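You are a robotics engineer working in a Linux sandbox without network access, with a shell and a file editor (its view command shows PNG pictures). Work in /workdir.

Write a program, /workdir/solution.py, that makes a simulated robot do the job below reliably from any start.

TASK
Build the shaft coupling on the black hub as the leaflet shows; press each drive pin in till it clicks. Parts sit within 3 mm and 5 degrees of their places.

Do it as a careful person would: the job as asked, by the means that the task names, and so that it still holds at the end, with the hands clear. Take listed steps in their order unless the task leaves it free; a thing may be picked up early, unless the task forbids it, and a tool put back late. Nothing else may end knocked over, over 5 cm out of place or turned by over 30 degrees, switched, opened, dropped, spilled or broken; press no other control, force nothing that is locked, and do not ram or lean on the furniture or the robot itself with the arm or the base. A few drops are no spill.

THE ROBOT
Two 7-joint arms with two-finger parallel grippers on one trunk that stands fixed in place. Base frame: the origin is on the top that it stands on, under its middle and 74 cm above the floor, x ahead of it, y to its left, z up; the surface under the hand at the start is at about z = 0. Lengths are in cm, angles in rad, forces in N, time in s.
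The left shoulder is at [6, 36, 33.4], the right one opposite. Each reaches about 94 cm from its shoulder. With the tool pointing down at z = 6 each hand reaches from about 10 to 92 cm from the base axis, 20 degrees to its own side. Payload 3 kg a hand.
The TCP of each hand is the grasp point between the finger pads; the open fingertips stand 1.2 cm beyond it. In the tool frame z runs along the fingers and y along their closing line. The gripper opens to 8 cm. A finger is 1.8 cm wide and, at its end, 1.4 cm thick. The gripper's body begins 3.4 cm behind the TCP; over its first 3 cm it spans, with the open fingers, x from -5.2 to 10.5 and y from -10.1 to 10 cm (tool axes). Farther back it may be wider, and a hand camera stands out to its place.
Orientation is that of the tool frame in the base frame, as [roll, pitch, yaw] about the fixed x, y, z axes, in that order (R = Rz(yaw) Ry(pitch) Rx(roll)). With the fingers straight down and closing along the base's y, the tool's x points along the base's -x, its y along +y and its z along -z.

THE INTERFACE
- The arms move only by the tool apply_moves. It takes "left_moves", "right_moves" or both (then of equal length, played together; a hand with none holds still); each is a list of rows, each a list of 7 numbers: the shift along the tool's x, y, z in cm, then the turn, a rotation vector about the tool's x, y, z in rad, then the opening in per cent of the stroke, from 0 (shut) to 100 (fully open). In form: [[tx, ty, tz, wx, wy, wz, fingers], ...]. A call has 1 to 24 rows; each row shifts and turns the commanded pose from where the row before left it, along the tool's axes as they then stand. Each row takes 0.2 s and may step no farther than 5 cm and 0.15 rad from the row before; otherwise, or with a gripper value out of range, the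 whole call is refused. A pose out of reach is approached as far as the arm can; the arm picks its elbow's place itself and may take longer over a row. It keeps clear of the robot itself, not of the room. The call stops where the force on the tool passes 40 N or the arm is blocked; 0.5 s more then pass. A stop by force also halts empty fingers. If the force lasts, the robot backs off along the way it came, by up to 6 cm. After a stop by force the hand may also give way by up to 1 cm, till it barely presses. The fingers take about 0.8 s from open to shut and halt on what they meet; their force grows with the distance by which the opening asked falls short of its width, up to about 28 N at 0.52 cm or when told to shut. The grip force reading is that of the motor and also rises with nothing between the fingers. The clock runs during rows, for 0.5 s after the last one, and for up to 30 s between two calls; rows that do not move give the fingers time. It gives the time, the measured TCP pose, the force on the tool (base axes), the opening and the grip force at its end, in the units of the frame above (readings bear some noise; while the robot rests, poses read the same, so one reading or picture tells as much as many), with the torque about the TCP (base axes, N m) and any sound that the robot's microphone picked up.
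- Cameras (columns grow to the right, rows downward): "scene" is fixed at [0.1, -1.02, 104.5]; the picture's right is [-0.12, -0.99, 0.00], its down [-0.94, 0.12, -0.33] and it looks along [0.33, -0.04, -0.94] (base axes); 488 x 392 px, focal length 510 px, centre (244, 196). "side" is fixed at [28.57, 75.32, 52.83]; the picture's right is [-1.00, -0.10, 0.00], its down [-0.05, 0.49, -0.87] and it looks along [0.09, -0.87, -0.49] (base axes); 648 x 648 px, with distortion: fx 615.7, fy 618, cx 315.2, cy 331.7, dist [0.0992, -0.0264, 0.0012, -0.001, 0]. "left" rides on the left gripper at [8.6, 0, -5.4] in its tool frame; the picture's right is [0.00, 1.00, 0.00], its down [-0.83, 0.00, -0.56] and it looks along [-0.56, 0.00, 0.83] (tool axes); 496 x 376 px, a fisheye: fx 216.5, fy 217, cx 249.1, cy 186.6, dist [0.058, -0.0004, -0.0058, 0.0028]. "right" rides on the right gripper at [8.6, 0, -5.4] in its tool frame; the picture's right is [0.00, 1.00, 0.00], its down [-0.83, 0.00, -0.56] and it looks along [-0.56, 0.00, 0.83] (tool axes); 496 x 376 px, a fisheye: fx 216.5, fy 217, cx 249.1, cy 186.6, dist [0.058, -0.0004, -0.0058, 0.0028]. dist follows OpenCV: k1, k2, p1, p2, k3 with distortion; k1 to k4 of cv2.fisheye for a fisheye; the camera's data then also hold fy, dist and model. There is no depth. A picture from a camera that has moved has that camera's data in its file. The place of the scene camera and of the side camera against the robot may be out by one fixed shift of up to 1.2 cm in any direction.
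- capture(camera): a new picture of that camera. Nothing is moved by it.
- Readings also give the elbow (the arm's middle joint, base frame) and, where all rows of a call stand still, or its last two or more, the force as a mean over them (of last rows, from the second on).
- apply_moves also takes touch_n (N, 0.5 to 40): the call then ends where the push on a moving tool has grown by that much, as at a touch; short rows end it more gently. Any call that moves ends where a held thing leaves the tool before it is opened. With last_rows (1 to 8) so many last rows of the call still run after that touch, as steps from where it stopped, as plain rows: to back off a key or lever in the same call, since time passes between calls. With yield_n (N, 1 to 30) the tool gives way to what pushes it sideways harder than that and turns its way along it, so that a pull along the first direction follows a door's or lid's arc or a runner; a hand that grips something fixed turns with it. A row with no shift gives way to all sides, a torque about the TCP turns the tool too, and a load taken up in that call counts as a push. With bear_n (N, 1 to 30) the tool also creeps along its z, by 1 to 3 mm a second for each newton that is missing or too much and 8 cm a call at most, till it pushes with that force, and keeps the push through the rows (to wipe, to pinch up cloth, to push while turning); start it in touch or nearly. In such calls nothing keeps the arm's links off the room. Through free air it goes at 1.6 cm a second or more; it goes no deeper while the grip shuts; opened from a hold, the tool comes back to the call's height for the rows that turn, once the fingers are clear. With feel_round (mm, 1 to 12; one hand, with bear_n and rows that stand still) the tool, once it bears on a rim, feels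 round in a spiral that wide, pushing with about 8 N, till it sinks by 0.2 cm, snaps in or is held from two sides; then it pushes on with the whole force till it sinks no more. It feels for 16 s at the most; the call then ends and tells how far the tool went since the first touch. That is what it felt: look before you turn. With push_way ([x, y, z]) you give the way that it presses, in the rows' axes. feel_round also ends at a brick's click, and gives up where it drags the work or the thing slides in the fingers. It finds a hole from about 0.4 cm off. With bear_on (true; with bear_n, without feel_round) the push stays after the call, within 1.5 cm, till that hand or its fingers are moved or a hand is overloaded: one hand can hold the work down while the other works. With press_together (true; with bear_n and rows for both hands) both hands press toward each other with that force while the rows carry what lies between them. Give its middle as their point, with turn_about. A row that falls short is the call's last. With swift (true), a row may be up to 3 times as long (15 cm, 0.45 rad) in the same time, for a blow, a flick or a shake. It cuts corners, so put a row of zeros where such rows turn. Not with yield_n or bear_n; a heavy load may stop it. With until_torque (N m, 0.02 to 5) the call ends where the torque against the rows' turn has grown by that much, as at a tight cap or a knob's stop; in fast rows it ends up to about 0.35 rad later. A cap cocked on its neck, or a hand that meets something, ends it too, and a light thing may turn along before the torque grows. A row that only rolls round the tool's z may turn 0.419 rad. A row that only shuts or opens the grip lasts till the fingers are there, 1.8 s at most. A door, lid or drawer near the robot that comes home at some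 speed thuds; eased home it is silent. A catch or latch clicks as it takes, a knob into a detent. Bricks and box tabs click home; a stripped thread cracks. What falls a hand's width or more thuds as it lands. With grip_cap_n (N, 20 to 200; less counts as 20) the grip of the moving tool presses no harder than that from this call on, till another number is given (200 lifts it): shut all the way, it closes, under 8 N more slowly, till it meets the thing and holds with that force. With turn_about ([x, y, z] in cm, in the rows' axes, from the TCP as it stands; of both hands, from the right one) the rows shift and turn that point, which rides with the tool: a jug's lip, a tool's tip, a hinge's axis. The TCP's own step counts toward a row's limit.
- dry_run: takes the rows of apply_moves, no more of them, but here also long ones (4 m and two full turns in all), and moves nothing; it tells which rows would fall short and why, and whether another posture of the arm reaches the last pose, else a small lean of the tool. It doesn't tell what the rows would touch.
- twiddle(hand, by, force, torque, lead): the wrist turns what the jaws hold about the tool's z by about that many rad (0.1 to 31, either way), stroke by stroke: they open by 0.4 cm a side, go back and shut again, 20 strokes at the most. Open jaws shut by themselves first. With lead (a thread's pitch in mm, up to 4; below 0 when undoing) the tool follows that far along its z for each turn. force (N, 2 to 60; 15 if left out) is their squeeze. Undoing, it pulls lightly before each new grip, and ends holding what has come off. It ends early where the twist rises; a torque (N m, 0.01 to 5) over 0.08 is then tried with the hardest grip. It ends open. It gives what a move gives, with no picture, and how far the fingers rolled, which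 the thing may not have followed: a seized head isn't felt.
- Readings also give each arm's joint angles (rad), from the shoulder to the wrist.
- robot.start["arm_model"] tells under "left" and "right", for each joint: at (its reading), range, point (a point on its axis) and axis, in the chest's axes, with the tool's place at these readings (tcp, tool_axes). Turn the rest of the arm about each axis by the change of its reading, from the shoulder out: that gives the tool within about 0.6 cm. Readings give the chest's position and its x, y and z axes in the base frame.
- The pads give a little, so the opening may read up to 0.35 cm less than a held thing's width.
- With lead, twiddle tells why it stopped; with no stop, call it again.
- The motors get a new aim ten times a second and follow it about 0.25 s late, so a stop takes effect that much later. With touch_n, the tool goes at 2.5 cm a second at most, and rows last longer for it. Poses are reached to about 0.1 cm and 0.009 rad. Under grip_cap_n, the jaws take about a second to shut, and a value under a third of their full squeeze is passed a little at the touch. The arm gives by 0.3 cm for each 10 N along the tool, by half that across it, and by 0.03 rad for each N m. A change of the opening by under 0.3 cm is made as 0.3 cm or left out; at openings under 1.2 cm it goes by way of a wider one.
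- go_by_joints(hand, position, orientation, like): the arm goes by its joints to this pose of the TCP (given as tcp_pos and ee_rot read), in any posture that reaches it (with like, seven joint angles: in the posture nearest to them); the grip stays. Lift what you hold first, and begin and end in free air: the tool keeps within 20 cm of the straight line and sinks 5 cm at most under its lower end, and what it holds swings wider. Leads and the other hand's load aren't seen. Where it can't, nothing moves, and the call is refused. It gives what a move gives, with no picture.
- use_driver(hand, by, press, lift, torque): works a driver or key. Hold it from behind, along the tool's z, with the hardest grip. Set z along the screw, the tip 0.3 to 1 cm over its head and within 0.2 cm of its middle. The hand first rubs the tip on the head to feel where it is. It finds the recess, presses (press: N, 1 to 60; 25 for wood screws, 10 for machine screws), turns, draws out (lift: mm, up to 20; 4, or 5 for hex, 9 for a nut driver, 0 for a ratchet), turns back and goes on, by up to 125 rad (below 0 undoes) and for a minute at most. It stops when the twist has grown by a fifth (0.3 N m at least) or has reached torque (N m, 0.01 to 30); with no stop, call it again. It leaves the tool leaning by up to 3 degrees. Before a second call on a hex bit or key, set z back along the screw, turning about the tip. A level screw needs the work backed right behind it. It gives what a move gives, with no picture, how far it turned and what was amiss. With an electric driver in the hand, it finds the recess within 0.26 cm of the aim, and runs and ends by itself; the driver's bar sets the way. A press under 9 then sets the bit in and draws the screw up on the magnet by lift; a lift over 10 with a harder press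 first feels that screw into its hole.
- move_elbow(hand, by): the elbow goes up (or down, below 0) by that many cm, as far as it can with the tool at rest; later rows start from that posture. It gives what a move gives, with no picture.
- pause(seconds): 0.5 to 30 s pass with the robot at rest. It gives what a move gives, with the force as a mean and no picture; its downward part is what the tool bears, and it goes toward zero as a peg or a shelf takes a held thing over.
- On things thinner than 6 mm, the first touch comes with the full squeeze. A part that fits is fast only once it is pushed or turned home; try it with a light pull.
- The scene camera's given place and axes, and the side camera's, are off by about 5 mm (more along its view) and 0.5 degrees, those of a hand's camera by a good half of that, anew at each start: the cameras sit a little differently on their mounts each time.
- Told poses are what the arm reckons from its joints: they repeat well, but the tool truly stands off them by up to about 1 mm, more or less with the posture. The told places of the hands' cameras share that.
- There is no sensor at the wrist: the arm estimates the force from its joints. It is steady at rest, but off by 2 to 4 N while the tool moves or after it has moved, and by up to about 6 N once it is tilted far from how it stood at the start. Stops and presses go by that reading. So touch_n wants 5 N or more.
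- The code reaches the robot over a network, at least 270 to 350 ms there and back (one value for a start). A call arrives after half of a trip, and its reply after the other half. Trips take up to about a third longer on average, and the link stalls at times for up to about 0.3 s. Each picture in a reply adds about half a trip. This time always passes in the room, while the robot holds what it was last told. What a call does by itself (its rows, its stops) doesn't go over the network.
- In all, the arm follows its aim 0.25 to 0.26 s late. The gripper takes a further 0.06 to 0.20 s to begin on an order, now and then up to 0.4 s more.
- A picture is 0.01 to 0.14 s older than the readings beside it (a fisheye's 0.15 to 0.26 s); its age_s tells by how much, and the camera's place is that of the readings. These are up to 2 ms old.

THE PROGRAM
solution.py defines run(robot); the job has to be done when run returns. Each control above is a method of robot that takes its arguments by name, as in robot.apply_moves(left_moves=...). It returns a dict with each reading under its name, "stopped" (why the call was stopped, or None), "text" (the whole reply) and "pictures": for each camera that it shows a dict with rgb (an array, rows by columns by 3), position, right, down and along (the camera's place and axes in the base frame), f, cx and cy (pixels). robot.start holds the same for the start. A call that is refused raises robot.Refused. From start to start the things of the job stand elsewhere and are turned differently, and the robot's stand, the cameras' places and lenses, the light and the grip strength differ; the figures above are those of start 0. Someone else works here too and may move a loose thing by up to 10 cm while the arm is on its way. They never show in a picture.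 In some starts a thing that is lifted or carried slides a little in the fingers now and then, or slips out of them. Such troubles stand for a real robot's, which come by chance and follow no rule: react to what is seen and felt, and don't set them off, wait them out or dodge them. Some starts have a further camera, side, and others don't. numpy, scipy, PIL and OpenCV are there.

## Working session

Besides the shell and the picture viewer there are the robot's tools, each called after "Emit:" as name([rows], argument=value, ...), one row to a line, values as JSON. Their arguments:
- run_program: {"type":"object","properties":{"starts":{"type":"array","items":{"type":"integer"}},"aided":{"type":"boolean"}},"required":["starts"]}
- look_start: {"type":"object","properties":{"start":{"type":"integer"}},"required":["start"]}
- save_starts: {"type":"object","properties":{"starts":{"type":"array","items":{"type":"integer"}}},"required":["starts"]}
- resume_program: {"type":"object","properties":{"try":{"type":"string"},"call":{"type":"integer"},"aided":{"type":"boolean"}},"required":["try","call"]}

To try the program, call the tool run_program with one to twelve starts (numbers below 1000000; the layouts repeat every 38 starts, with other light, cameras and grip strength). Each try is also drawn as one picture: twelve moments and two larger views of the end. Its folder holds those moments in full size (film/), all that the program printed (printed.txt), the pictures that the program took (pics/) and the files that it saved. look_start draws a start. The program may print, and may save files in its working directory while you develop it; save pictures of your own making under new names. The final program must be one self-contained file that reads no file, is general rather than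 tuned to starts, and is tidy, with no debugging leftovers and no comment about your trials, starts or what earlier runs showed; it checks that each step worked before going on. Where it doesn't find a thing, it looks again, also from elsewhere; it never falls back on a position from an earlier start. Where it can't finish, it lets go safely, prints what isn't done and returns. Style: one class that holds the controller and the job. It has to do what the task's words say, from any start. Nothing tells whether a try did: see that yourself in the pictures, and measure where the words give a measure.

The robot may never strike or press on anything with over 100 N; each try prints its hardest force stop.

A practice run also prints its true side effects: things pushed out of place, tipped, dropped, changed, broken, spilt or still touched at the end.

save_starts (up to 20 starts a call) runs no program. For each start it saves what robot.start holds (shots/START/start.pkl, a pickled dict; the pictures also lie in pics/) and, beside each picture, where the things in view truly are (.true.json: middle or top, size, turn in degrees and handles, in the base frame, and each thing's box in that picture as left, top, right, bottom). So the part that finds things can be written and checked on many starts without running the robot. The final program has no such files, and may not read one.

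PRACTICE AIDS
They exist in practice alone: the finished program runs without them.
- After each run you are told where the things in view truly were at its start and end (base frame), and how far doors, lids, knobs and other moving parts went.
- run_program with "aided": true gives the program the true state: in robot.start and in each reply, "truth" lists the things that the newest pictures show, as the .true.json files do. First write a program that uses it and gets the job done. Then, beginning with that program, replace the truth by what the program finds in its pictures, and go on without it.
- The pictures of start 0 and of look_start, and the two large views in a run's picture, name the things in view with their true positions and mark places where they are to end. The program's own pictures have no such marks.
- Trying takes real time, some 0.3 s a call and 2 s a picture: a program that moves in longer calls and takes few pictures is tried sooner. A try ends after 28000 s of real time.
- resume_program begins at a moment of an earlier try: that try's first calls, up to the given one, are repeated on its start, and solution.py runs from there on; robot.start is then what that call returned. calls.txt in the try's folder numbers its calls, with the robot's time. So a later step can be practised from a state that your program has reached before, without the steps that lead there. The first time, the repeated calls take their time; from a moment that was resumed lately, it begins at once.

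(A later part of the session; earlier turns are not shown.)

View /workdir/v/a.png

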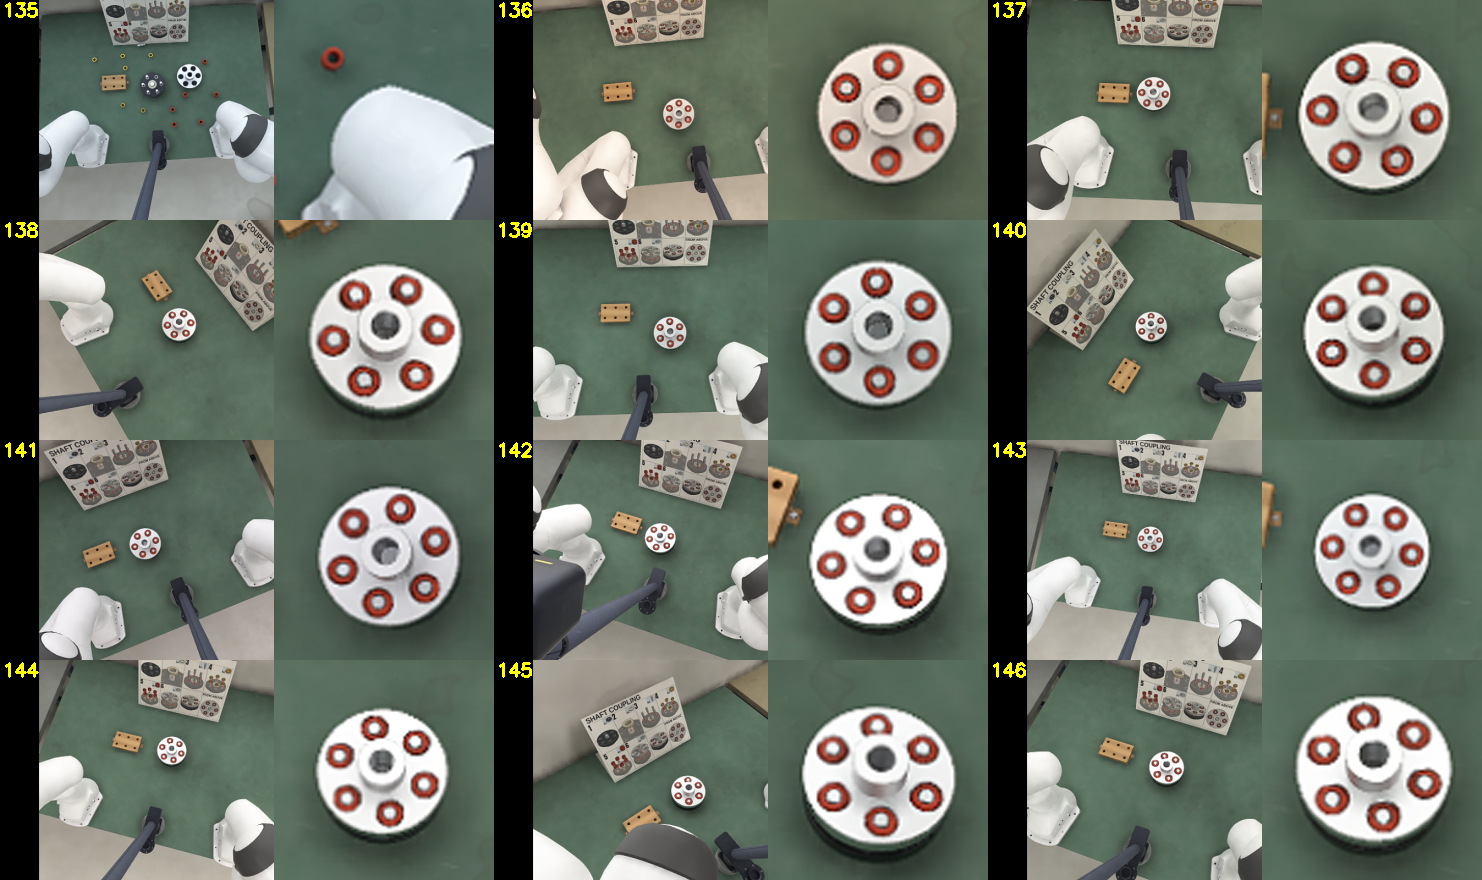

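```bash
cd /workdir && cat ends.py && cat src/a_head.py src/a_vision.py
```

```text
import cv2,glob,sys,numpy as np
ims=[]
for d in sorted(glob.glob(f'runs/{sys.argv[1]}_start*')):
    im=cv2.imread(sorted(glob.glob(d+'/film/*.png'))[-1]); h,w=im.shape[:2]
    r=(im[...,2].astype(int)>1.6*im[...,1])&(im[...,2]>90); k=cv2.blur(r.astype(np.float32),(w//12,w//12))
    g=cv2.blur((im.min(2)>170).astype(np.float32),(w//16,w//16)); gr=cv2.blur(((im[...,1]>im[...,0]*1.08)&(im[...,1]>im[...,2]*1.08)).astype(np.float32),(w//4,w//4))
    y,x=np.unravel_index((k*(g+.05)*(gr>.45)).argmax(),k.shape); s=w//14
    c=cv2.copyMakeBorder(im,s,s,s,s,0)[y:y+2*s,x:x+2*s]
    t=np.hstack([cv2.resize(im,(int(220*w/h),220),interpolation=cv2.INTER_AREA)[:,:274],cv2.resize(c,(220,220),interpolation=cv2.INTER_CUBIC)])
    t=cv2.resize(t,(494,220)); cv2.putText(t,d.split('start')[1],(2,16),0,.6,(0,255,255),2); ims.append(t)
while len(ims)%3: ims.append(0*ims[0])
cv2.imwrite('v/a.png',np.vstack([np.hstack(ims[i:i+3]) for i in range(0,len(ims),3)]))
"""Builds the pin-and-buffer shaft coupling on the black hub. Lengths in cm, angles in rad.

The hand cameras find the parts. Rings are picked from above and threaded under force guard. A pin lies
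flat, so one hand picks it up and gives it to the other, which takes its thick end and presses it home.
"""
from contextlib import suppress
from itertools import chain, product
from types import SimpleNamespace as Record

import cv2
import numpy as np
from scipy.ndimage import gaussian_filter
from scipy.optimize import least_squares
from scipy.spatial.transform import Rotation

OTHER = {"left": "right", "right": "left"}
UP = np.array([0.0, 0.0, 1.0])
SIXTH = np.pi / 3
AZIMUTHS = np.arange(24) * np.pi / 12

# The arm: upper arm, forearm and wrist-to-TCP offsets, each in its own link's axes.
UPPER_ARM, FOREARM, HAND = np.array([[8.25, 0, 31.6], [-8.25, 0, 38.4], [-8.8, 0, 20.7]])
LENS = np.array([8.6, 0, -5.4])
STROKE, TIP = 8.0, 1.2
SELF_GUARD = 10.3  # the robot keeps its hands this far from a shoulder's axis

# The parts. The "cover" is the silver driven hub. `seat` is the height of a part's underside once it is
# fitted, `grip` that of the TCP over the underside, and `width` what the jaws close on.
FACE, BOLT_RADIUS, PIN_TOP = 3.8, 4.66, 6.85
PIN_SHANK, PIN_THIN, SPIGOT_TOP, BOSS_TOP, COVER_HOLE = 3.0, 0.5, 5.4, 4.6, 1.39
PARTS = {
    "hub": Record(radius=6.8, height=FACE, grip=5.45, width=2.4),
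    "spacer": Record(radius=2.3, bore=1.22, height=0.9, seat=FACE, grip=1.4, width=4.6),
    "pin": Record(radius=0.7, height=4.5, seat=PIN_TOP - 4.5, grip=4.3, width=1.4),
    "collar": Record(radius=1.2, bore=0.74, height=0.8, seat=FACE, grip=1.4, width=2.4),
    "buffer": Record(radius=1.3, bore=0.73, height=2.0, seat=FACE + 0.8, grip=1.6, width=2.6),
    "cover": Record(radius=6.8, bore=1.25, height=1.75, seat=FACE + 0.9, grip=3.6, width=5.0),
}
PIN = PARTS["pin"]
COLOUR = {"spacer": "pale", "pin": "pale", "cover": "pale", "collar": "collar", "buffer": "buffer"}
HOLES, CENTRE = range(6), 6
STEPS = [("spacer", CENTRE), *product(("pin", "collar", "buffer"), HOLES), ("cover", CENTRE)]
TRIES, PATIENCE = 20, 1500  # the most tries and seconds for one step
FREE_HEIGHT, DRAG = 10.5, 6.0
TILTS = (0.0, 0.25, -0.25, 0.5, 0.65, -0.37, 0.8, -0.45, 0.88, 0.95, -0.6)
RACK_TOP, LEAFLET_TOP, LEAFLET_LEAN = 2.0, 27.0, 0.5
SURVEY = [(45, -14), (48, -40), (28, -42), (20, -14), (20, 14), (45, 14), (48, 40), (28, 42)]
SEARCH = [(x, y * side) for side in (-1, 1) for x, y in ((34, 8), (14, 8), (2, 18), (24, 26), (44, 28), (62, 34),
                                                          (60, 54), (42, 56), (22, 56))]


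def turn_y(a):
    c, s, o = np.cos(a), np.sin(a), np.zeros_like(a)
    return np.stack([c, o, s, o, o + 1, o, -s, o, c], -1).reshape(np.shape(a) + (3, 3))


def turn_z(a):
    c, s, o = np.cos(a), np.sin(a), np.zeros_like(a)
    return np.stack([c, -s, o, s, c, o, o, o, o + 1], -1).reshape(np.shape(a) + (3, 3))


def wrap(a, period=2 * np.pi):
    return (a + period / 2) % period - period / 2


def heading(a):
    return np.stack([np.cos(a), np.sin(a), np.zeros_like(a)], -1)


def at(xy, z=0.0):
    return np.array([xy[0], xy[1], z], float)


def apart(a, b):
    return float(np.hypot(a[0] - b[0], a[1] - b[1]))


def changed(record, **changes):
    return Record(**{**vars(record), **changes})


def downward(azimuth, tilt=0.0):
    """Tool axes with the fingers down and the camera toward azimuth; tilt raises the camera."""
    return turn_z(azimuth) @ np.diag([1.0, -1.0, -1.0]) @ turn_y(tilt)


def azimuth_of(axes):
    return float(np.arctan2(axes[0, 1], -axes[1, 1]))


def way_out(axes):
    """The way in which a hand leaves the table: back along its fingers and upward."""
    return (UP - axes[:, 2]) / np.linalg.norm(UP - axes[:, 2])


def circle(centre, radius, count=32):
    outward = heading(np.arange(count) * 2 * np.pi / count)
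    return centre + radius * outward, outward


def block(xy, top, radius=0.0, half=(0.0, 0.0), yaw=0.0, bottom=-9.0, lean=0.0):
    """An obstacle: an upright box with rounded corners, leaning along its own x."""
    return [xy[0], xy[1], yaw, half[0], half[1], radius, bottom, top, lean]


def hull(obstacle, spare):
    """Points around an upright block, so far outside it."""
    x, y, yaw, hx, hy, radius, bottom, top, _ = obstacle
    rim, outward = circle(np.zeros(3), radius + spare, 16)
    rim = at((x, y)) + (rim + np.sign(outward) * [hx, hy, 0]) @ turn_z(yaw).T
    return np.r_[rim + max(bottom, 0) * UP, rim + top * UP]


def gaps(balls, blocks):
    """For each set of balls (..., n, 4), the least distance to any of the blocks."""
    least = np.full(balls.shape[:-2], 99.0)
    low, high = balls[..., :3].reshape(-1, 3).min(0) - 12, balls[..., :3].reshape(-1, 3).max(0) + 12
    for x, y, yaw, hx, hy, radius, bottom, top, lean in blocks:
        span = np.hypot(hx, hy) + radius + abs(lean) * top
        if not (low[0] - span < x < high[0] + span and low[1] - span < y < high[1] + span and low[2] < top):
            continue
        dx, dy, z = balls[..., 0] - x, balls[..., 1] - y, balls[..., 2]
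        u = (np.abs(dx * np.cos(yaw) + dy * np.sin(yaw) - lean * z) - hx) / np.hypot(1, lean)
        v = np.abs(dy * np.cos(yaw) - dx * np.sin(yaw)) - hy
        side = np.hypot(np.maximum(u, 0), np.maximum(v, 0)) + np.minimum(np.maximum(u, v), 0) - radius
        over = np.maximum(z - top, bottom - z)
        gap = np.hypot(np.maximum(side, 0), np.maximum(over, 0)) + np.minimum(np.maximum(side, over), 0)
        least = np.minimum(least, (gap - balls[..., 3]).min(-1))
    return least


def placed(balls, position, axes):
    """Tool-frame balls (n, 4) in the base frame, for one pose or a stack of poses."""
    centres = np.asarray(position)[..., None, :] + balls[:, :3] @ np.swapaxes(axes, -1, -2)
    return np.concatenate([centres, np.broadcast_to(balls[:, 3:], centres.shape[:-1] + (1,))], -1)


def finger_balls(opening, sides=(-1, 1)):
    return np.array([[x, side * (opening / 2 + share * min(2.65, 1.4 + 0.35 * (TIP - z))), z, 0.0]
                     for z in (TIP, 0.5, -0.3, -1.2, -2.3, -3.4) for x in (-0.9, 0, 0.9)
                     for share in (0, 0.33, 0.67, 1) for side in sides])


def load_balls(load):
    """Points on the outside of a held part, in the tool frame."""
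    part = PARTS[load.kind]
    points = np.concatenate([circle(z * UP, part.radius, 8 + 4 * int(part.radius))[0] for z in (0, part.height)])
    return placed(np.c_[points, np.zeros(len(points))], load.base, load.axes)


TOP = block((0, 0), 0, half=(200, 200), bottom=-99)
BODY = np.array([[x, y, z, 1.0] for x, z in ((-1.3, -4.4), (1.3, -4.4), (-2.2, -7), (2.2, -7), (-2.2, -9), (2.2, -9))
                 for y in np.linspace(-9.3, 9.3, 13)]
                + [[-4.7, y, z, 0.6] for y in (-1.5, 0, 1.5) for z in (-4.9, -6.3, -7.7, -9)]
                + [[8.4, y, -6.9, 2.1] for y in (-0.8, 0.8)]
                + [[6, 0, -9, 2], [0, 0, -13, 5.5], [0, 0, -18, 5.5], [0, 0, -24, 5.5]])


def least_height(tilt):
    """How low the TCP of a tilted hand may come over the table."""
    return 0.17 - gaps(placed(np.r_[BODY, finger_balls(0.0)], np.zeros(3), downward(0.0, tilt)), [TOP])


class CouplingBuilder:
    """Drives the robot and does the job. A step that fails raises RuntimeError."""

    def __init__(self, robot):
        self.robot = robot
        self.reading = robot.start
        self.clicked = False
        self.arms = {}
        for hand in OTHER:
            model = robot.start["arm_model"][hand]
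            way = np.sign(model["axis"][0][2])
            low, high = np.array(model["range"]).T
            self.arms[hand] = Record(
                shoulder=np.array(model["point"][0]) + robot.start["chest position"], low=low, high=high,
                signs=np.array([way, 1, way, 1, way, 1, way]), aim=self.pose(hand), opening=STROKE, load=None,
                parked=False, bad_poses=[], lens_fix=np.zeros(6), table_colour=np.array([80.0, 98.0, 83.0]))
            self.arms[hand].resting = self.arm_blocks(hand, self.easiest(hand, *self.rest_pose(hand))[0], spare=2.0)
        self.parts = []
        self.hub = None
        self.stacks = [[] for _ in range(CENTRE + 1)]
        self.unchecked = None  # the hand and its load, from the moment that a part may have come off on the hub
        self.lost = None  # the kind and last place of a part that has fallen or does not lie as it should
        self.rack = []
        self.table = np.array([[-5.0, -48.0], [68.0, 48.0]])  # two corners; a cautious guess till it has been seen
        self.leaflet = block((70, 0), LEAFLET_TOP, half=(20, 60))


def corrected(view, fix):
    """The view with its camera shifted and turned by a small correction in the camera's own axes."""
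    position, axes = view.told
    return changed(view, position=position + axes @ fix[:3], axes=axes @ Rotation.from_rotvec(fix[3:]).as_matrix())


def project(view, points):
    local = (points - view.position) @ view.axes
    off_axis = np.hypot(local[..., 0], local[..., 1]) + 1e-9
    angle = np.arctan2(off_axis, local[..., 2])
    radius = angle * np.polyval([*view.dist[::-1], 1], np.minimum(angle, 1.5) ** 2)
    return local[..., :2] * (radius / off_axis)[..., None] * view.focal + view.centre


def masked(view, *shapes):
    """The view with what the shapes (sets of points) hide blanked out."""
    hidden = np.zeros(view.image.shape[:2], np.uint8)
    for points in shapes:
        pixels = project(view, points[:, :3])
        cv2.fillConvexPoly(hidden, cv2.convexHull(pixels.round().astype(np.int32)), 1)
    return changed(view, image=np.where(cv2.dilate(hidden, np.ones((3, 3)))[..., None], np.float32("nan"), view.image))


def sample(view, pixels):
    """Red, green and blue at the pixels, as multiples of the table's; NaN where the view shows nothing."""
    pixels = np.asarray(pixels, np.float32)
    flat = pixels if pixels.ndim == 3 else pixels.reshape(1, -1, 2)
    values = cv2.remap(view.image, flat[..., 0], flat[..., 1], cv2.INTER_LINEAR, borderValue=(np.nan,) * 3)
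    return np.moveaxis(values.reshape(pixels.shape[:-1] + (3,)), -1, 0)


def top_view(view, corners, z, cell, within=np.inf):
    """A rectangle of the level plane at height z, up to so far from the camera: its points and their colours."""
    x, y = (np.arange(max(c - within, low), max(min(c + within, high), c - within + 1, low + 1), cell)
            for c, low, high in zip(view.position, *corners))
    points = np.stack(np.meshgrid(x, y, [z], indexing="ij"), -1)[:, :, 0]
    return points, colours(view, points)


def colours(view, points):
    """Which materials show at the points, from colour ratios against the green top."""
    red, green, blue = sample(view, project(view, points))
    warm, cool, light = np.log(red / green), np.log(blue / green), np.log(green)
    grey = (warm > 0.09) & (warm < 0.36) & (cool > -0.02) & (warm + cool > 0.19)
    return Record(shown=np.isfinite(green), table=(np.abs(warm) < 0.1) & (np.abs(cool) < 0.09) & (light > -2),
                  pale=grey & (light > -0.3), dark=grey & (cool > 0.1) & (light <= -0.3), buffer=warm > 0.75,
                  collar=(warm > 0.12) & (cool < -0.16) & (cool < -0.95 * warm),
                  wood=(warm > 0.25) & (warm < 0.8) & (cool < -0.3 * warm) & (cool > -0.95 * warm))


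def stencil(cell, reach):
    steps = np.arange(-np.ceil(reach / cell), np.ceil(reach / cell) + 1) * cell
    return np.meshgrid(steps, steps, indexing="ij")


def share(mask, shape):
    """At every cell, the share of the stencil's shape that the mask fills."""
    return cv2.filter2D(mask.astype(np.float32), -1, shape.astype(np.float32) / shape.sum(), borderType=cv2.BORDER_CONSTANT)


def peaks(score, least, cells):
    """Cells where the score passes `least` and is the highest within so many cells, best first."""
    score = score.copy()
    while score.max() > least:
        i, j = np.unravel_index(score.argmax(), score.shape)
        yield i, j, float(score[i, j])
        cv2.circle(score, (int(j), int(i)), int(cells), -1.0, -1)


def largest_patch(mask, cells):
    """The largest connected part of a mask that is at least so many cells wide."""
    wide = cv2.morphologyEx(mask.astype(np.uint8), cv2.MORPH_OPEN, np.ones((cells, cells)))
    labels = cv2.connectedComponents(wide)[1]
    return labels == 1 + np.bincount(labels.ravel(), minlength=2)[1:].argmax()


def outline(view, xy, radius, bottom, top, count=32):
    """The silhouette of an upright cylinder: its top rim on the far side, its foot on the near side."""
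    points, outward = circle(at(xy), radius, count)
    points[:, 2] = np.where(((points - view.position) * outward).sum(1) > 0, top, bottom)
    return points, outward


def pin_outline(view, centre, way):
    """The bright part of a lying pin, `way` leading from its thick end to its thin one."""
    stations = np.r_[np.linspace(0.3, PIN_SHANK - 0.3, 7), np.linspace(PIN_SHANK + 0.3, PIN.height - 0.3, 4)]
    spine = centre + 0.12 * UP + np.outer(stations - PIN.height / 2, way)
    radii = np.where(stations < PIN_SHANK, PIN.radius, PIN_THIN)[:, None] * 0.88
    sight = centre - view.position
    across = np.cross(way, sight) / np.linalg.norm(np.cross(way, sight))
    points, outward = [spine + radii * across, spine - radii * across], [across + 0 * spine, -across + 0 * spine]
    angles = np.linspace(-0.7, 0.7, 5)[:, None]
    for sign, radius in ((-1, PIN.radius - 0.1), (1, PIN_THIN - 0.1)):
        end = centre + sign * way * (PIN.height / 2 - 0.05)
        points.append(end + radius * (np.cos(angles) * UP + np.sin(angles) * np.cross(UP, way)))
        outward.append(sign * way + 0 * angles)
    return np.concatenate(points), np.concatenate(outward)


def taper(view, xy, yaw):
    """By how much a lying pin is wider at its rear than at its front."""
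    along, across = np.meshgrid(np.linspace(1.0, 1.8, 9), np.linspace(-0.95, 0.95, 20))
    ends = (at(xy, PIN.radius) + np.stack([side * along, across, 0 * along], -1) @ turn_z(yaw).T for side in (-1, 1))
    rear, front = (np.nan_to_num(ink("grey", *sample(view, project(view, end)))).mean() for end in ends)
    return float(np.clip(1.9 * (rear - front), -0.3, 0.3))


def stands_upright(view, xy):
    """Whether a buffer shows its dark bore on top. The contrast fades with the distance."""
    top = at(xy, PARTS["buffer"].height)
    bore, wall = (sample(view, project(view, circle(top, radius, 16)[0]))[0].mean() for radius in (0.4, 1.0))
    return not bore / wall > 0.45 + np.linalg.norm(view.position - top) / 130


def box_outline(view, xy, yaw, half, top):
    """The silhouette of a box that stands on the table."""
    steps = np.array([-0.8, -0.6, -0.4, 0.4, 0.6, 0.8])
    local = np.array([(s, side, 0) for side in (-1, 1) for s in steps] + [(side, s, 0) for side in (-1, 1) for s in steps])
    points, outward = at(xy) + (local * at(half)) @ turn_z(yaw).T, np.trunc(local) @ turn_z(yaw).T
    points[:, 2] = np.where(((points - view.position) * outward).sum(1) > 0, top, 0)
    return points, outward


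def ink(name, red, green, blue):
    """A quantity that is high on a material and low on what surrounds it."""
    if name == "grey":
        return np.clip(np.log(red * blue / green ** 2) / 0.36, 0, 1)
    if name == "wood":
        return np.clip(np.log(red / green) / 0.45, 0, 1)
    return {"light": green, "shade": -green, "buffer": red - green, "collar": (red + green) / 2 - blue}[name]


def edge_near(view, points, outward, material, reach):
    """Where the ink falls off most steeply near each outline point."""
    pixels = project(view, points)
    ways = project(view, points + 0.02 * outward) - pixels
    ways /= np.linalg.norm(ways, axis=1, keepdims=True)
    steps = np.arange(-reach - 0.75, reach + 0.8, 0.25)
    profile = ink(material, *sample(view, pixels[:, None] + steps[:, None] * ways[:, None]))
    fall = np.nan_to_num(profile[:, :-6] - profile[:, 6:])
    best = fall[:, 1:-1].argmax(1) + 1
    before, peak, after = (fall[np.arange(len(best)), best + k] for k in (-1, 0, 1))
    offset = steps[best + 3] + 0.125 * np.clip((before - after) / np.minimum(before - 2 * peak + after, -1e-6), -1, 1)
    shown = np.isfinite(profile[:, np.abs(steps) < 2.3]).all(1)
    return Record(pixels=pixels + offset[:, None] * ways, ways=ways, shown=shown,
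                  found=shown & (peak > 0.15) & (peak >= np.maximum(before, after)))


def fit_edges(model, guess, spread, reaches=(5, 3, 2, 2)):
    """Fits model(x) -> [(view, points, outward, material)] to the edges in the pictures.

    Returns x and how well it fits, from 0 to 1."""
    x = guess = np.array(guess, float)
    for reach in reaches:
        edges = [edge_near(*outline, reach) for outline in model(x)]

        def misses(x):
            return np.concatenate([((project(view, points) - edge.pixels) * edge.ways).sum(1)[edge.found]
                                   for (view, points, _, _), edge in zip(model(x), edges)])

        def residuals(x):
            miss = misses(x) * 4 / reach
            return np.r_[reach / 4 * np.sign(miss) * np.sqrt(np.log1p(miss ** 2)), 0.3 * (x - guess) / spread]

        x = least_squares(residuals, x, x_scale=spread, max_nfev=12).x
    shown = np.concatenate([edge.shown for edge in edges])
    return x, np.exp(-misses(x) ** 2).sum() / max(shown.sum(), 0.4 * len(shown))
```

```bash
cd /workdir && cat src/b_motion.py
```

```text
    # ------------------------------------------------------------------ kinematics

    def pose(self, hand):
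        axes = Rotation.from_euler("xyz", self.reading[hand + "_ee_rot"]).as_matrix()
        return np.array(self.reading[hand + "_tcp_pos"], float), axes

    def joints(self, hand):
        return np.array(self.reading[hand + "_joint angles"], float)

    def forward(self, hand, joints):
        """TCP, tool axes and balls along the links, for one posture or a stack of them."""
        arm = self.arms[hand]
        q = np.moveaxis(np.asarray(joints) * arm.signs, -1, 0)
        upper = turn_z(q[0]) @ turn_y(q[1]) @ turn_z(q[2])
        fore = upper @ turn_y(q[3])
        palm = fore @ turn_z(q[4]) @ turn_y(q[5])
        elbow = arm.shoulder + upper @ UPPER_ARM
        wrist = elbow + fore @ FOREARM
        centres = np.stack([(arm.shoulder + elbow) / 2] + [elbow + (wrist - elbow) * k / 4 for k in range(5)], -2)
        links = np.concatenate([centres, np.full(centres.shape[:-1] + (1,), 8.0)], -1)
        return wrist + palm @ HAND, palm @ turn_z(q[6]), links

    def postures(self, hand, position, axes):
        """The postures that reach a pose, found by sweeping the last joint."""
        arm = self.arms[hand]
        q7 = np.linspace(arm.low[6], arm.high[6], 96) * arm.signs[6]
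        palm = axes @ turn_z(-q7)
        reach = position - palm @ HAND - arm.shoulder
        a, b = np.linalg.norm(UPPER_ARM), np.linalg.norm(FOREARM)
        with np.errstate(invalid="ignore"):
            q4 = (np.arctan2(UPPER_ARM[0], UPPER_ARM[2]) - np.arctan2(FOREARM[0], FOREARM[2])
                  + np.arccos(((reach ** 2).sum(-1) - a * a - b * b) / (2 * a * b)))
            seen = turn_y(-q4) @ UPPER_ARM + FOREARM
            u, v, w = np.einsum("nij,ni->jn", palm, reach)
            spread = np.arccos(seen[:, 2] / np.hypot(u, w))
        found = []
        for flip in (1, -1):
            q6 = wrap(np.arctan2(-u, w) + flip * spread)
            q5 = wrap(np.arctan2(0, seen[:, 0]) - np.arctan2(v, u * np.cos(q6) + w * np.sin(q6)))
            upper = palm @ turn_y(-q6) @ turn_z(-q5) @ turn_y(-q4)
            for e in (1, -1):
                found.append(np.stack([np.arctan2(e * upper[:, 1, 2], e * upper[:, 0, 2]),
                                       e * np.arccos(np.clip(upper[:, 2, 2], -1, 1)),
                                       np.arctan2(e * upper[:, 2, 1], -e * upper[:, 2, 0]), q4, q5, q6, q7], -1))
        found = np.concatenate(found) * arm.signs
        return found[((found > arm.low + 0.08) & (found < arm.high - 0.08)).all(1)]

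    def easiest(self, hand, position, axes, near=None):
        """The least strained posture for a pose and its strain, or (None, inf)."""
        arm = self.arms[hand]
        q = self.postures(hand, position, axes)
        if not len(q):
            return None, np.inf
        slack = np.minimum(q - arm.low, arm.high - q)
        strain = q[:, 2] ** 2 + 0.5 * q[:, 4] ** 2 + (np.maximum(0, 0.6 - slack) ** 2) @ [8, 8, 8, 4, 8, 8, 8]
        best = (strain if near is None else strain + 5 * ((q - near) ** 2).sum(1)).argmin()
        return q[best], strain[best]

    # ------------------------------------------------------------------ obstacles

    def uprights(self):
        """The robot's mast and arm bases, the wall and the leaflet."""
        blocks = [block((0, 0), 8, 5.3), block((-2.5, 0), 12.3, half=(9.6, 2.8), bottom=9.5),
                  block((1.7, 0), 100, 2.5, lean=-0.17), block((self.table[1, 0] + 20, 0), 200, half=(20, 200)), self.leaflet]
        for arm in self.arms.values():
            blocks.append(block(arm.shoulder - [6, 0, 0], 14, 9, half=(4.8, 0)))
            blocks.append(block(arm.shoulder, 42, 8))
        return blocks

    def fixtures(self):
        return self.uprights() + self.rack

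    def site(self, index, hub=None):
        """Where one of the six holes, or the centre, of the hub lies."""
        hub = hub or self.hub
        return hub.xy + (index != CENTRE) * BOLT_RADIUS * heading(hub.yaw + index * SIXTH)[:2]

    def stack_blocks(self, stacks, hub=None):
        return [block(self.site(index, hub), PARTS[kind].seat + PARTS[kind].height, PARTS[kind].radius, bottom=FACE - 1)
                for index, stack in enumerate(stacks) for kind in stack]

    def part_blocks(self, part):
        shape = PARTS[part.kind]
        if part.kind == "pin":
            return [block(part.xy, 2 * PIN.radius, 0.2, (PIN.height / 2 - 0.2, PIN.radius - 0.2), part.yaw)]
        blocks = [block(part.xy, shape.height, shape.radius)]
        if part.kind in ("hub", "cover"):
            blocks.append(block(part.xy, SPIGOT_TOP if part.kind == "hub" else BOSS_TOP, shape.width / 2))
        return blocks

    def hub_blocks(self):
        return self.part_blocks(self.hub) + self.stack_blocks(self.stacks) if self.hub else []

    def cover_blocks(self):
        return [b for part in self.parts if part.kind == "cover" for b in self.part_blocks(part)]

    def obstacles(self, without=None):
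        blocks = self.fixtures() + ([] if without is self.hub else self.hub_blocks())
        return blocks + [b for part in self.parts if part is not without for b in self.part_blocks(part)]

    def arm_blocks(self, hand, joints, spare=0.0):
        """An arm as an obstacle for the other one."""
        position, axes, links = self.forward(hand, joints)
        balls = np.concatenate([links, placed(BODY[:-6:4], position, axes), placed(BODY[-5:], position, axes)])
        return ([block(self.arms[hand].shoulder, 42, 13.5 + spare, bottom=20)]
                + [block(b, b[2] + b[3], b[3], bottom=b[2] - b[3]) for b in balls + [0, 0, 0, spare]])

    def tool_balls(self, hand):
        arm = self.arms[hand]
        return np.concatenate([BODY, finger_balls(arm.opening)] + ([load_balls(arm.load)] if arm.load else []))

    def costs(self, hand, positions, axes, fingers, blocks, approach=6.0, room=0.5):
        """How awkward it is to come along the fingers into each of the poses; inf where it cannot be done."""
        way = [positions - back * axes[:, :, 2] for back in np.arange(0, approach + 1, 2.0)]
        other = self.arms[OTHER[hand]].resting
        guarded = [block(arm.shoulder, 42, SELF_GUARD) for arm in self.arms.values()] + other
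        finger_gap = np.min([gaps(placed(fingers, point, axes), blocks) for point in way[:3]], 0)
        body_gap = np.min([gaps(placed(BODY, point, axes), blocks + guarded) for point in way[::2]], 0)
        body_gap = np.minimum(body_gap, 0.35 + gaps(placed(BODY, positions, axes), [TOP]))
        possible = (finger_gap > 0.12) & (body_gap > room)
        for position, turned in self.arms[hand].bad_poses:
            possible &= (np.linalg.norm(positions - position, axis=1) > 7) | (np.abs(axes - turned).max((1, 2)) > 0.2)
        costs = np.where(possible, 3 * np.maximum(0, 1 - finger_gap) + np.maximum(0, 2 - body_gap), np.inf)
        for points in way[::3]:
            for k in np.flatnonzero(np.isfinite(costs)):
                q, strain = self.easiest(hand, points[k], axes[k])
                natural = q is not None and q[2] ** 2 + 0.5 * q[4] ** 2 < 1.5
                clear = natural and gaps(self.forward(hand, q)[2][2:], self.fixtures() + other) > 2 * room - 0.7
                costs[k] += strain / len(way[::3]) if clear else np.inf
        return costs

    # ------------------------------------------------------------------ motion

    def holds(self, hand, least=0.4, most=STROKE):
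        """Whether the jaws bear on something. Rubber makes them flutter, so a bad reading is repeated."""
        for _ in range(3):
            if least < self.reading[hand + "_width"] < most and self.reading[hand + "_grip_force"] > 3:
                return True
            self.reading = self.robot.pause(seconds=0.7)
        return False

    def take_reply(self, hand, reply, may_fall_short=False):
        """Keeps the readings; tells whether the hand got where it was sent."""
        arm = self.arms[hand]
        self.reading = reply
        self.clicked |= any(sound in reply["text"] for sound in ("snap", "click"))
        arm.parked = False
        goal, short = arm.aim, "out of reach" in reply["text"]
        if short or reply["stopped"]:
            arm.aim = self.pose(hand)
        if arm.load and not self.holds(hand):
            self.lost, arm.load = Record(kind=arm.load.kind, xy=self.pose(hand)[0][:2]), None
            raise RuntimeError(f"the {self.lost.kind} slipped out of the {hand} hand")
        if short and not may_fall_short:
            arm.bad_poses.append(goal)
            raise RuntimeError(f"the {hand} arm falls short of its goal")
        return not (short or reply["stopped"])

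    def move(self, hand, position=None, axes=None, step=4.0, rest=0, may_fall_short=False, **options):
        """Straight line to a pose; tells whether it ran through."""
        arm = self.arms[hand]
        start, turned = arm.aim
        position = start if position is None else np.asarray(position, float)
        axes = turned if axes is None else axes
        turn = Rotation.from_matrix(turned.T @ axes).as_rotvec()
        count = int(np.ceil(max(np.linalg.norm(position - start) / step, np.linalg.norm(turn) / 0.12, 1e-6)))
        fingers = 100 * arm.opening / STROKE
        rows = []
        for _ in range(count):
            rows.append([*(turned.T @ (position - start) / count).tolist(), *(turn / count).tolist(), fingers])
            turned = turned @ Rotation.from_rotvec(turn / count).as_matrix()
        rows += [[0, 0, 0, 0, 0, 0, fingers]] * rest
        arm.aim = position, axes
        for first in range(0, len(rows), 24):
            reply = self.robot.apply_moves(**{hand + "_moves": rows[first:first + 24]}, **options)
            if not self.take_reply(hand, reply, may_fall_short):
                return False
        if "bear_n" in options:
            arm.aim = self.pose(hand)
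        return True

    def withdraw(self, hand, z=FREE_HEIGHT):
        """Back along the fingers up to a height, and straight up from where the arm can go no farther that way."""
        for back in (-self.arms[hand].aim[1][:, 2], UP):
            position = self.arms[hand].aim[0]
            if position[2] < z - 0.1 and back[2] > 0.5:
                self.move(hand, position + back * (z - position[2]) / back[2], step=2.5, may_fall_short=True)
                if self.reading["stopped"]:
                    raise RuntimeError(f"the {hand} hand is caught on something")

    def set_fingers(self, hand, opening, **options):
        self.arms[hand].opening = float(np.clip(opening, 0, STROKE))
        self.move(hand, **options)
        return self.reading[hand + "_width"]

    def way_is_clear(self, hand, postures, blocks, room):
        """Whether a way by the joints keeps so much room; less will do near ends that have less."""
        path = np.concatenate([np.linspace(a, b, int(np.abs(b - a).max() / 0.03) + 3)
                               for a, b in zip(postures, postures[1:])])
        position, axes, links = self.forward(hand, path)
        from_start, from_goal = (np.linalg.norm(position - position[k], axis=1) for k in (0, -1))
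        for balls in (placed(self.tool_balls(hand), position, axes), links[:, 2:]):
            gap = gaps(balls, blocks)
            near_ends = np.minimum(gap[0] + room / 20 * from_start, gap[-1] + room / 20 * from_goal) - 0.3
            if (gap < np.minimum(room, near_ends)).any():
                return False
        return True

    def follow(self, hand, start, goal):
        """One leg by the joints. A leg that the robot refuses is halved, or if short, made in a straight line."""
        position, axes, _ = self.forward(hand, goal)
        try:
            reply = self.robot.go_by_joints(hand=hand, position=position.tolist(), like=goal.tolist(),
                                            orientation=Rotation.from_matrix(axes).as_euler("xyz").tolist())
        except self.robot.Refused:
            if np.abs(goal - start).max() > 0.6 or np.linalg.norm(position - self.pose(hand)[0]) > 14:
                return self.follow(hand, start, (start + goal) / 2) and self.follow(hand, (start + goal) / 2, goal)
            return self.move(hand, position, axes, step=2.5, may_fall_short=True)
        self.arms[hand].aim = position, axes
        return self.take_reply(hand, reply, may_fall_short=True)

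    def route(self, hand, position, axes):
        """Postures that lead through free air to a pose, with a rise or a sidestep if need be; None if there is no way."""
        start, here = self.joints(hand), self.pose(hand)
        goal, _ = self.easiest(hand, position, axes)
        blocks = self.obstacles() + self.arm_blocks(OTHER[hand], self.joints(OTHER[hand])) + [TOP]
        high_point, _ = self.easiest(hand, self.open_air(hand), downward(np.pi))
        low_ways = (0, 0, False), (0, 6, False), (6, 0, False), (6, 6, False)
        high_ways = (0, 14, False), (14, 0, False), (14, 14, False), (0, 0, True), (14, 14, True), (25, 25, True)
        ways = [*product((3.0, 1.5), low_ways, [0]), *product((3.0, 1.5), high_ways, [0]),
                *product([0.6], low_ways + high_ways, [0]),
                *product([0.6], low_ways[1:], [aside * heading(a) for aside in (3, 7) for a in AZIMUTHS[::3]])]
        for room, (out_here, out_there, detour), aside in ways * (goal is not None):
            route = [start]
            if out_here:
                route.append(self.easiest(hand, here[0] + out_here * way_out(here[1]) + aside, here[1], start)[0])
            if detour:
                route.append(high_point)
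            if out_there:
                route.append(self.easiest(hand, position + out_there * way_out(axes) + aside, axes, goal)[0])
            route = [q for q in route if q is not None] + [goal]
            if self.way_is_clear(hand, route, blocks, room):
                return route
        return None

    def travel(self, hand, position, axes, alone=True):
        """Goes to a pose, by default after the other arm has made way."""
        if alone:
            self.park(OTHER[hand])
        route = self.route(hand, position, axes)
        if not route or not all(self.follow(hand, *leg) for leg in zip(route, route[1:])):
            self.arms[hand].bad_poses.append((position, axes))
            raise RuntimeError(f"the {hand} arm does not get to {np.round(position)}")

    def open_air(self, hand):
        return at((40, self.arms[hand].shoulder[1] / 2), 30)

    def back_out(self, hand):
        """Creeps toward the open air under force guard for as long as the arm is too hemmed in to travel."""
        for _ in range(3):
            position = self.arms[hand].aim[0]
            way = self.open_air(hand) - position
            if self.arms[hand].parked or np.linalg.norm(way) < 8 or self.route(hand, *self.rest_pose(hand)):
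                return
            self.move(hand, position + 8 * way / np.linalg.norm(way), step=0.5, touch_n=10.0, may_fall_short=True)

    def rest_pose(self, hand):
        side = np.sign(self.arms[hand].shoulder[1])
        return at(self.arms[hand].shoulder + [32, 22 * side, 0], 44), downward(np.pi + 0.5 * side)

    def park(self, hand):
        if not self.arms[hand].parked:
            self.travel(hand, *self.rest_pose(hand), alone=False)
            self.arms[hand].parked = True
```

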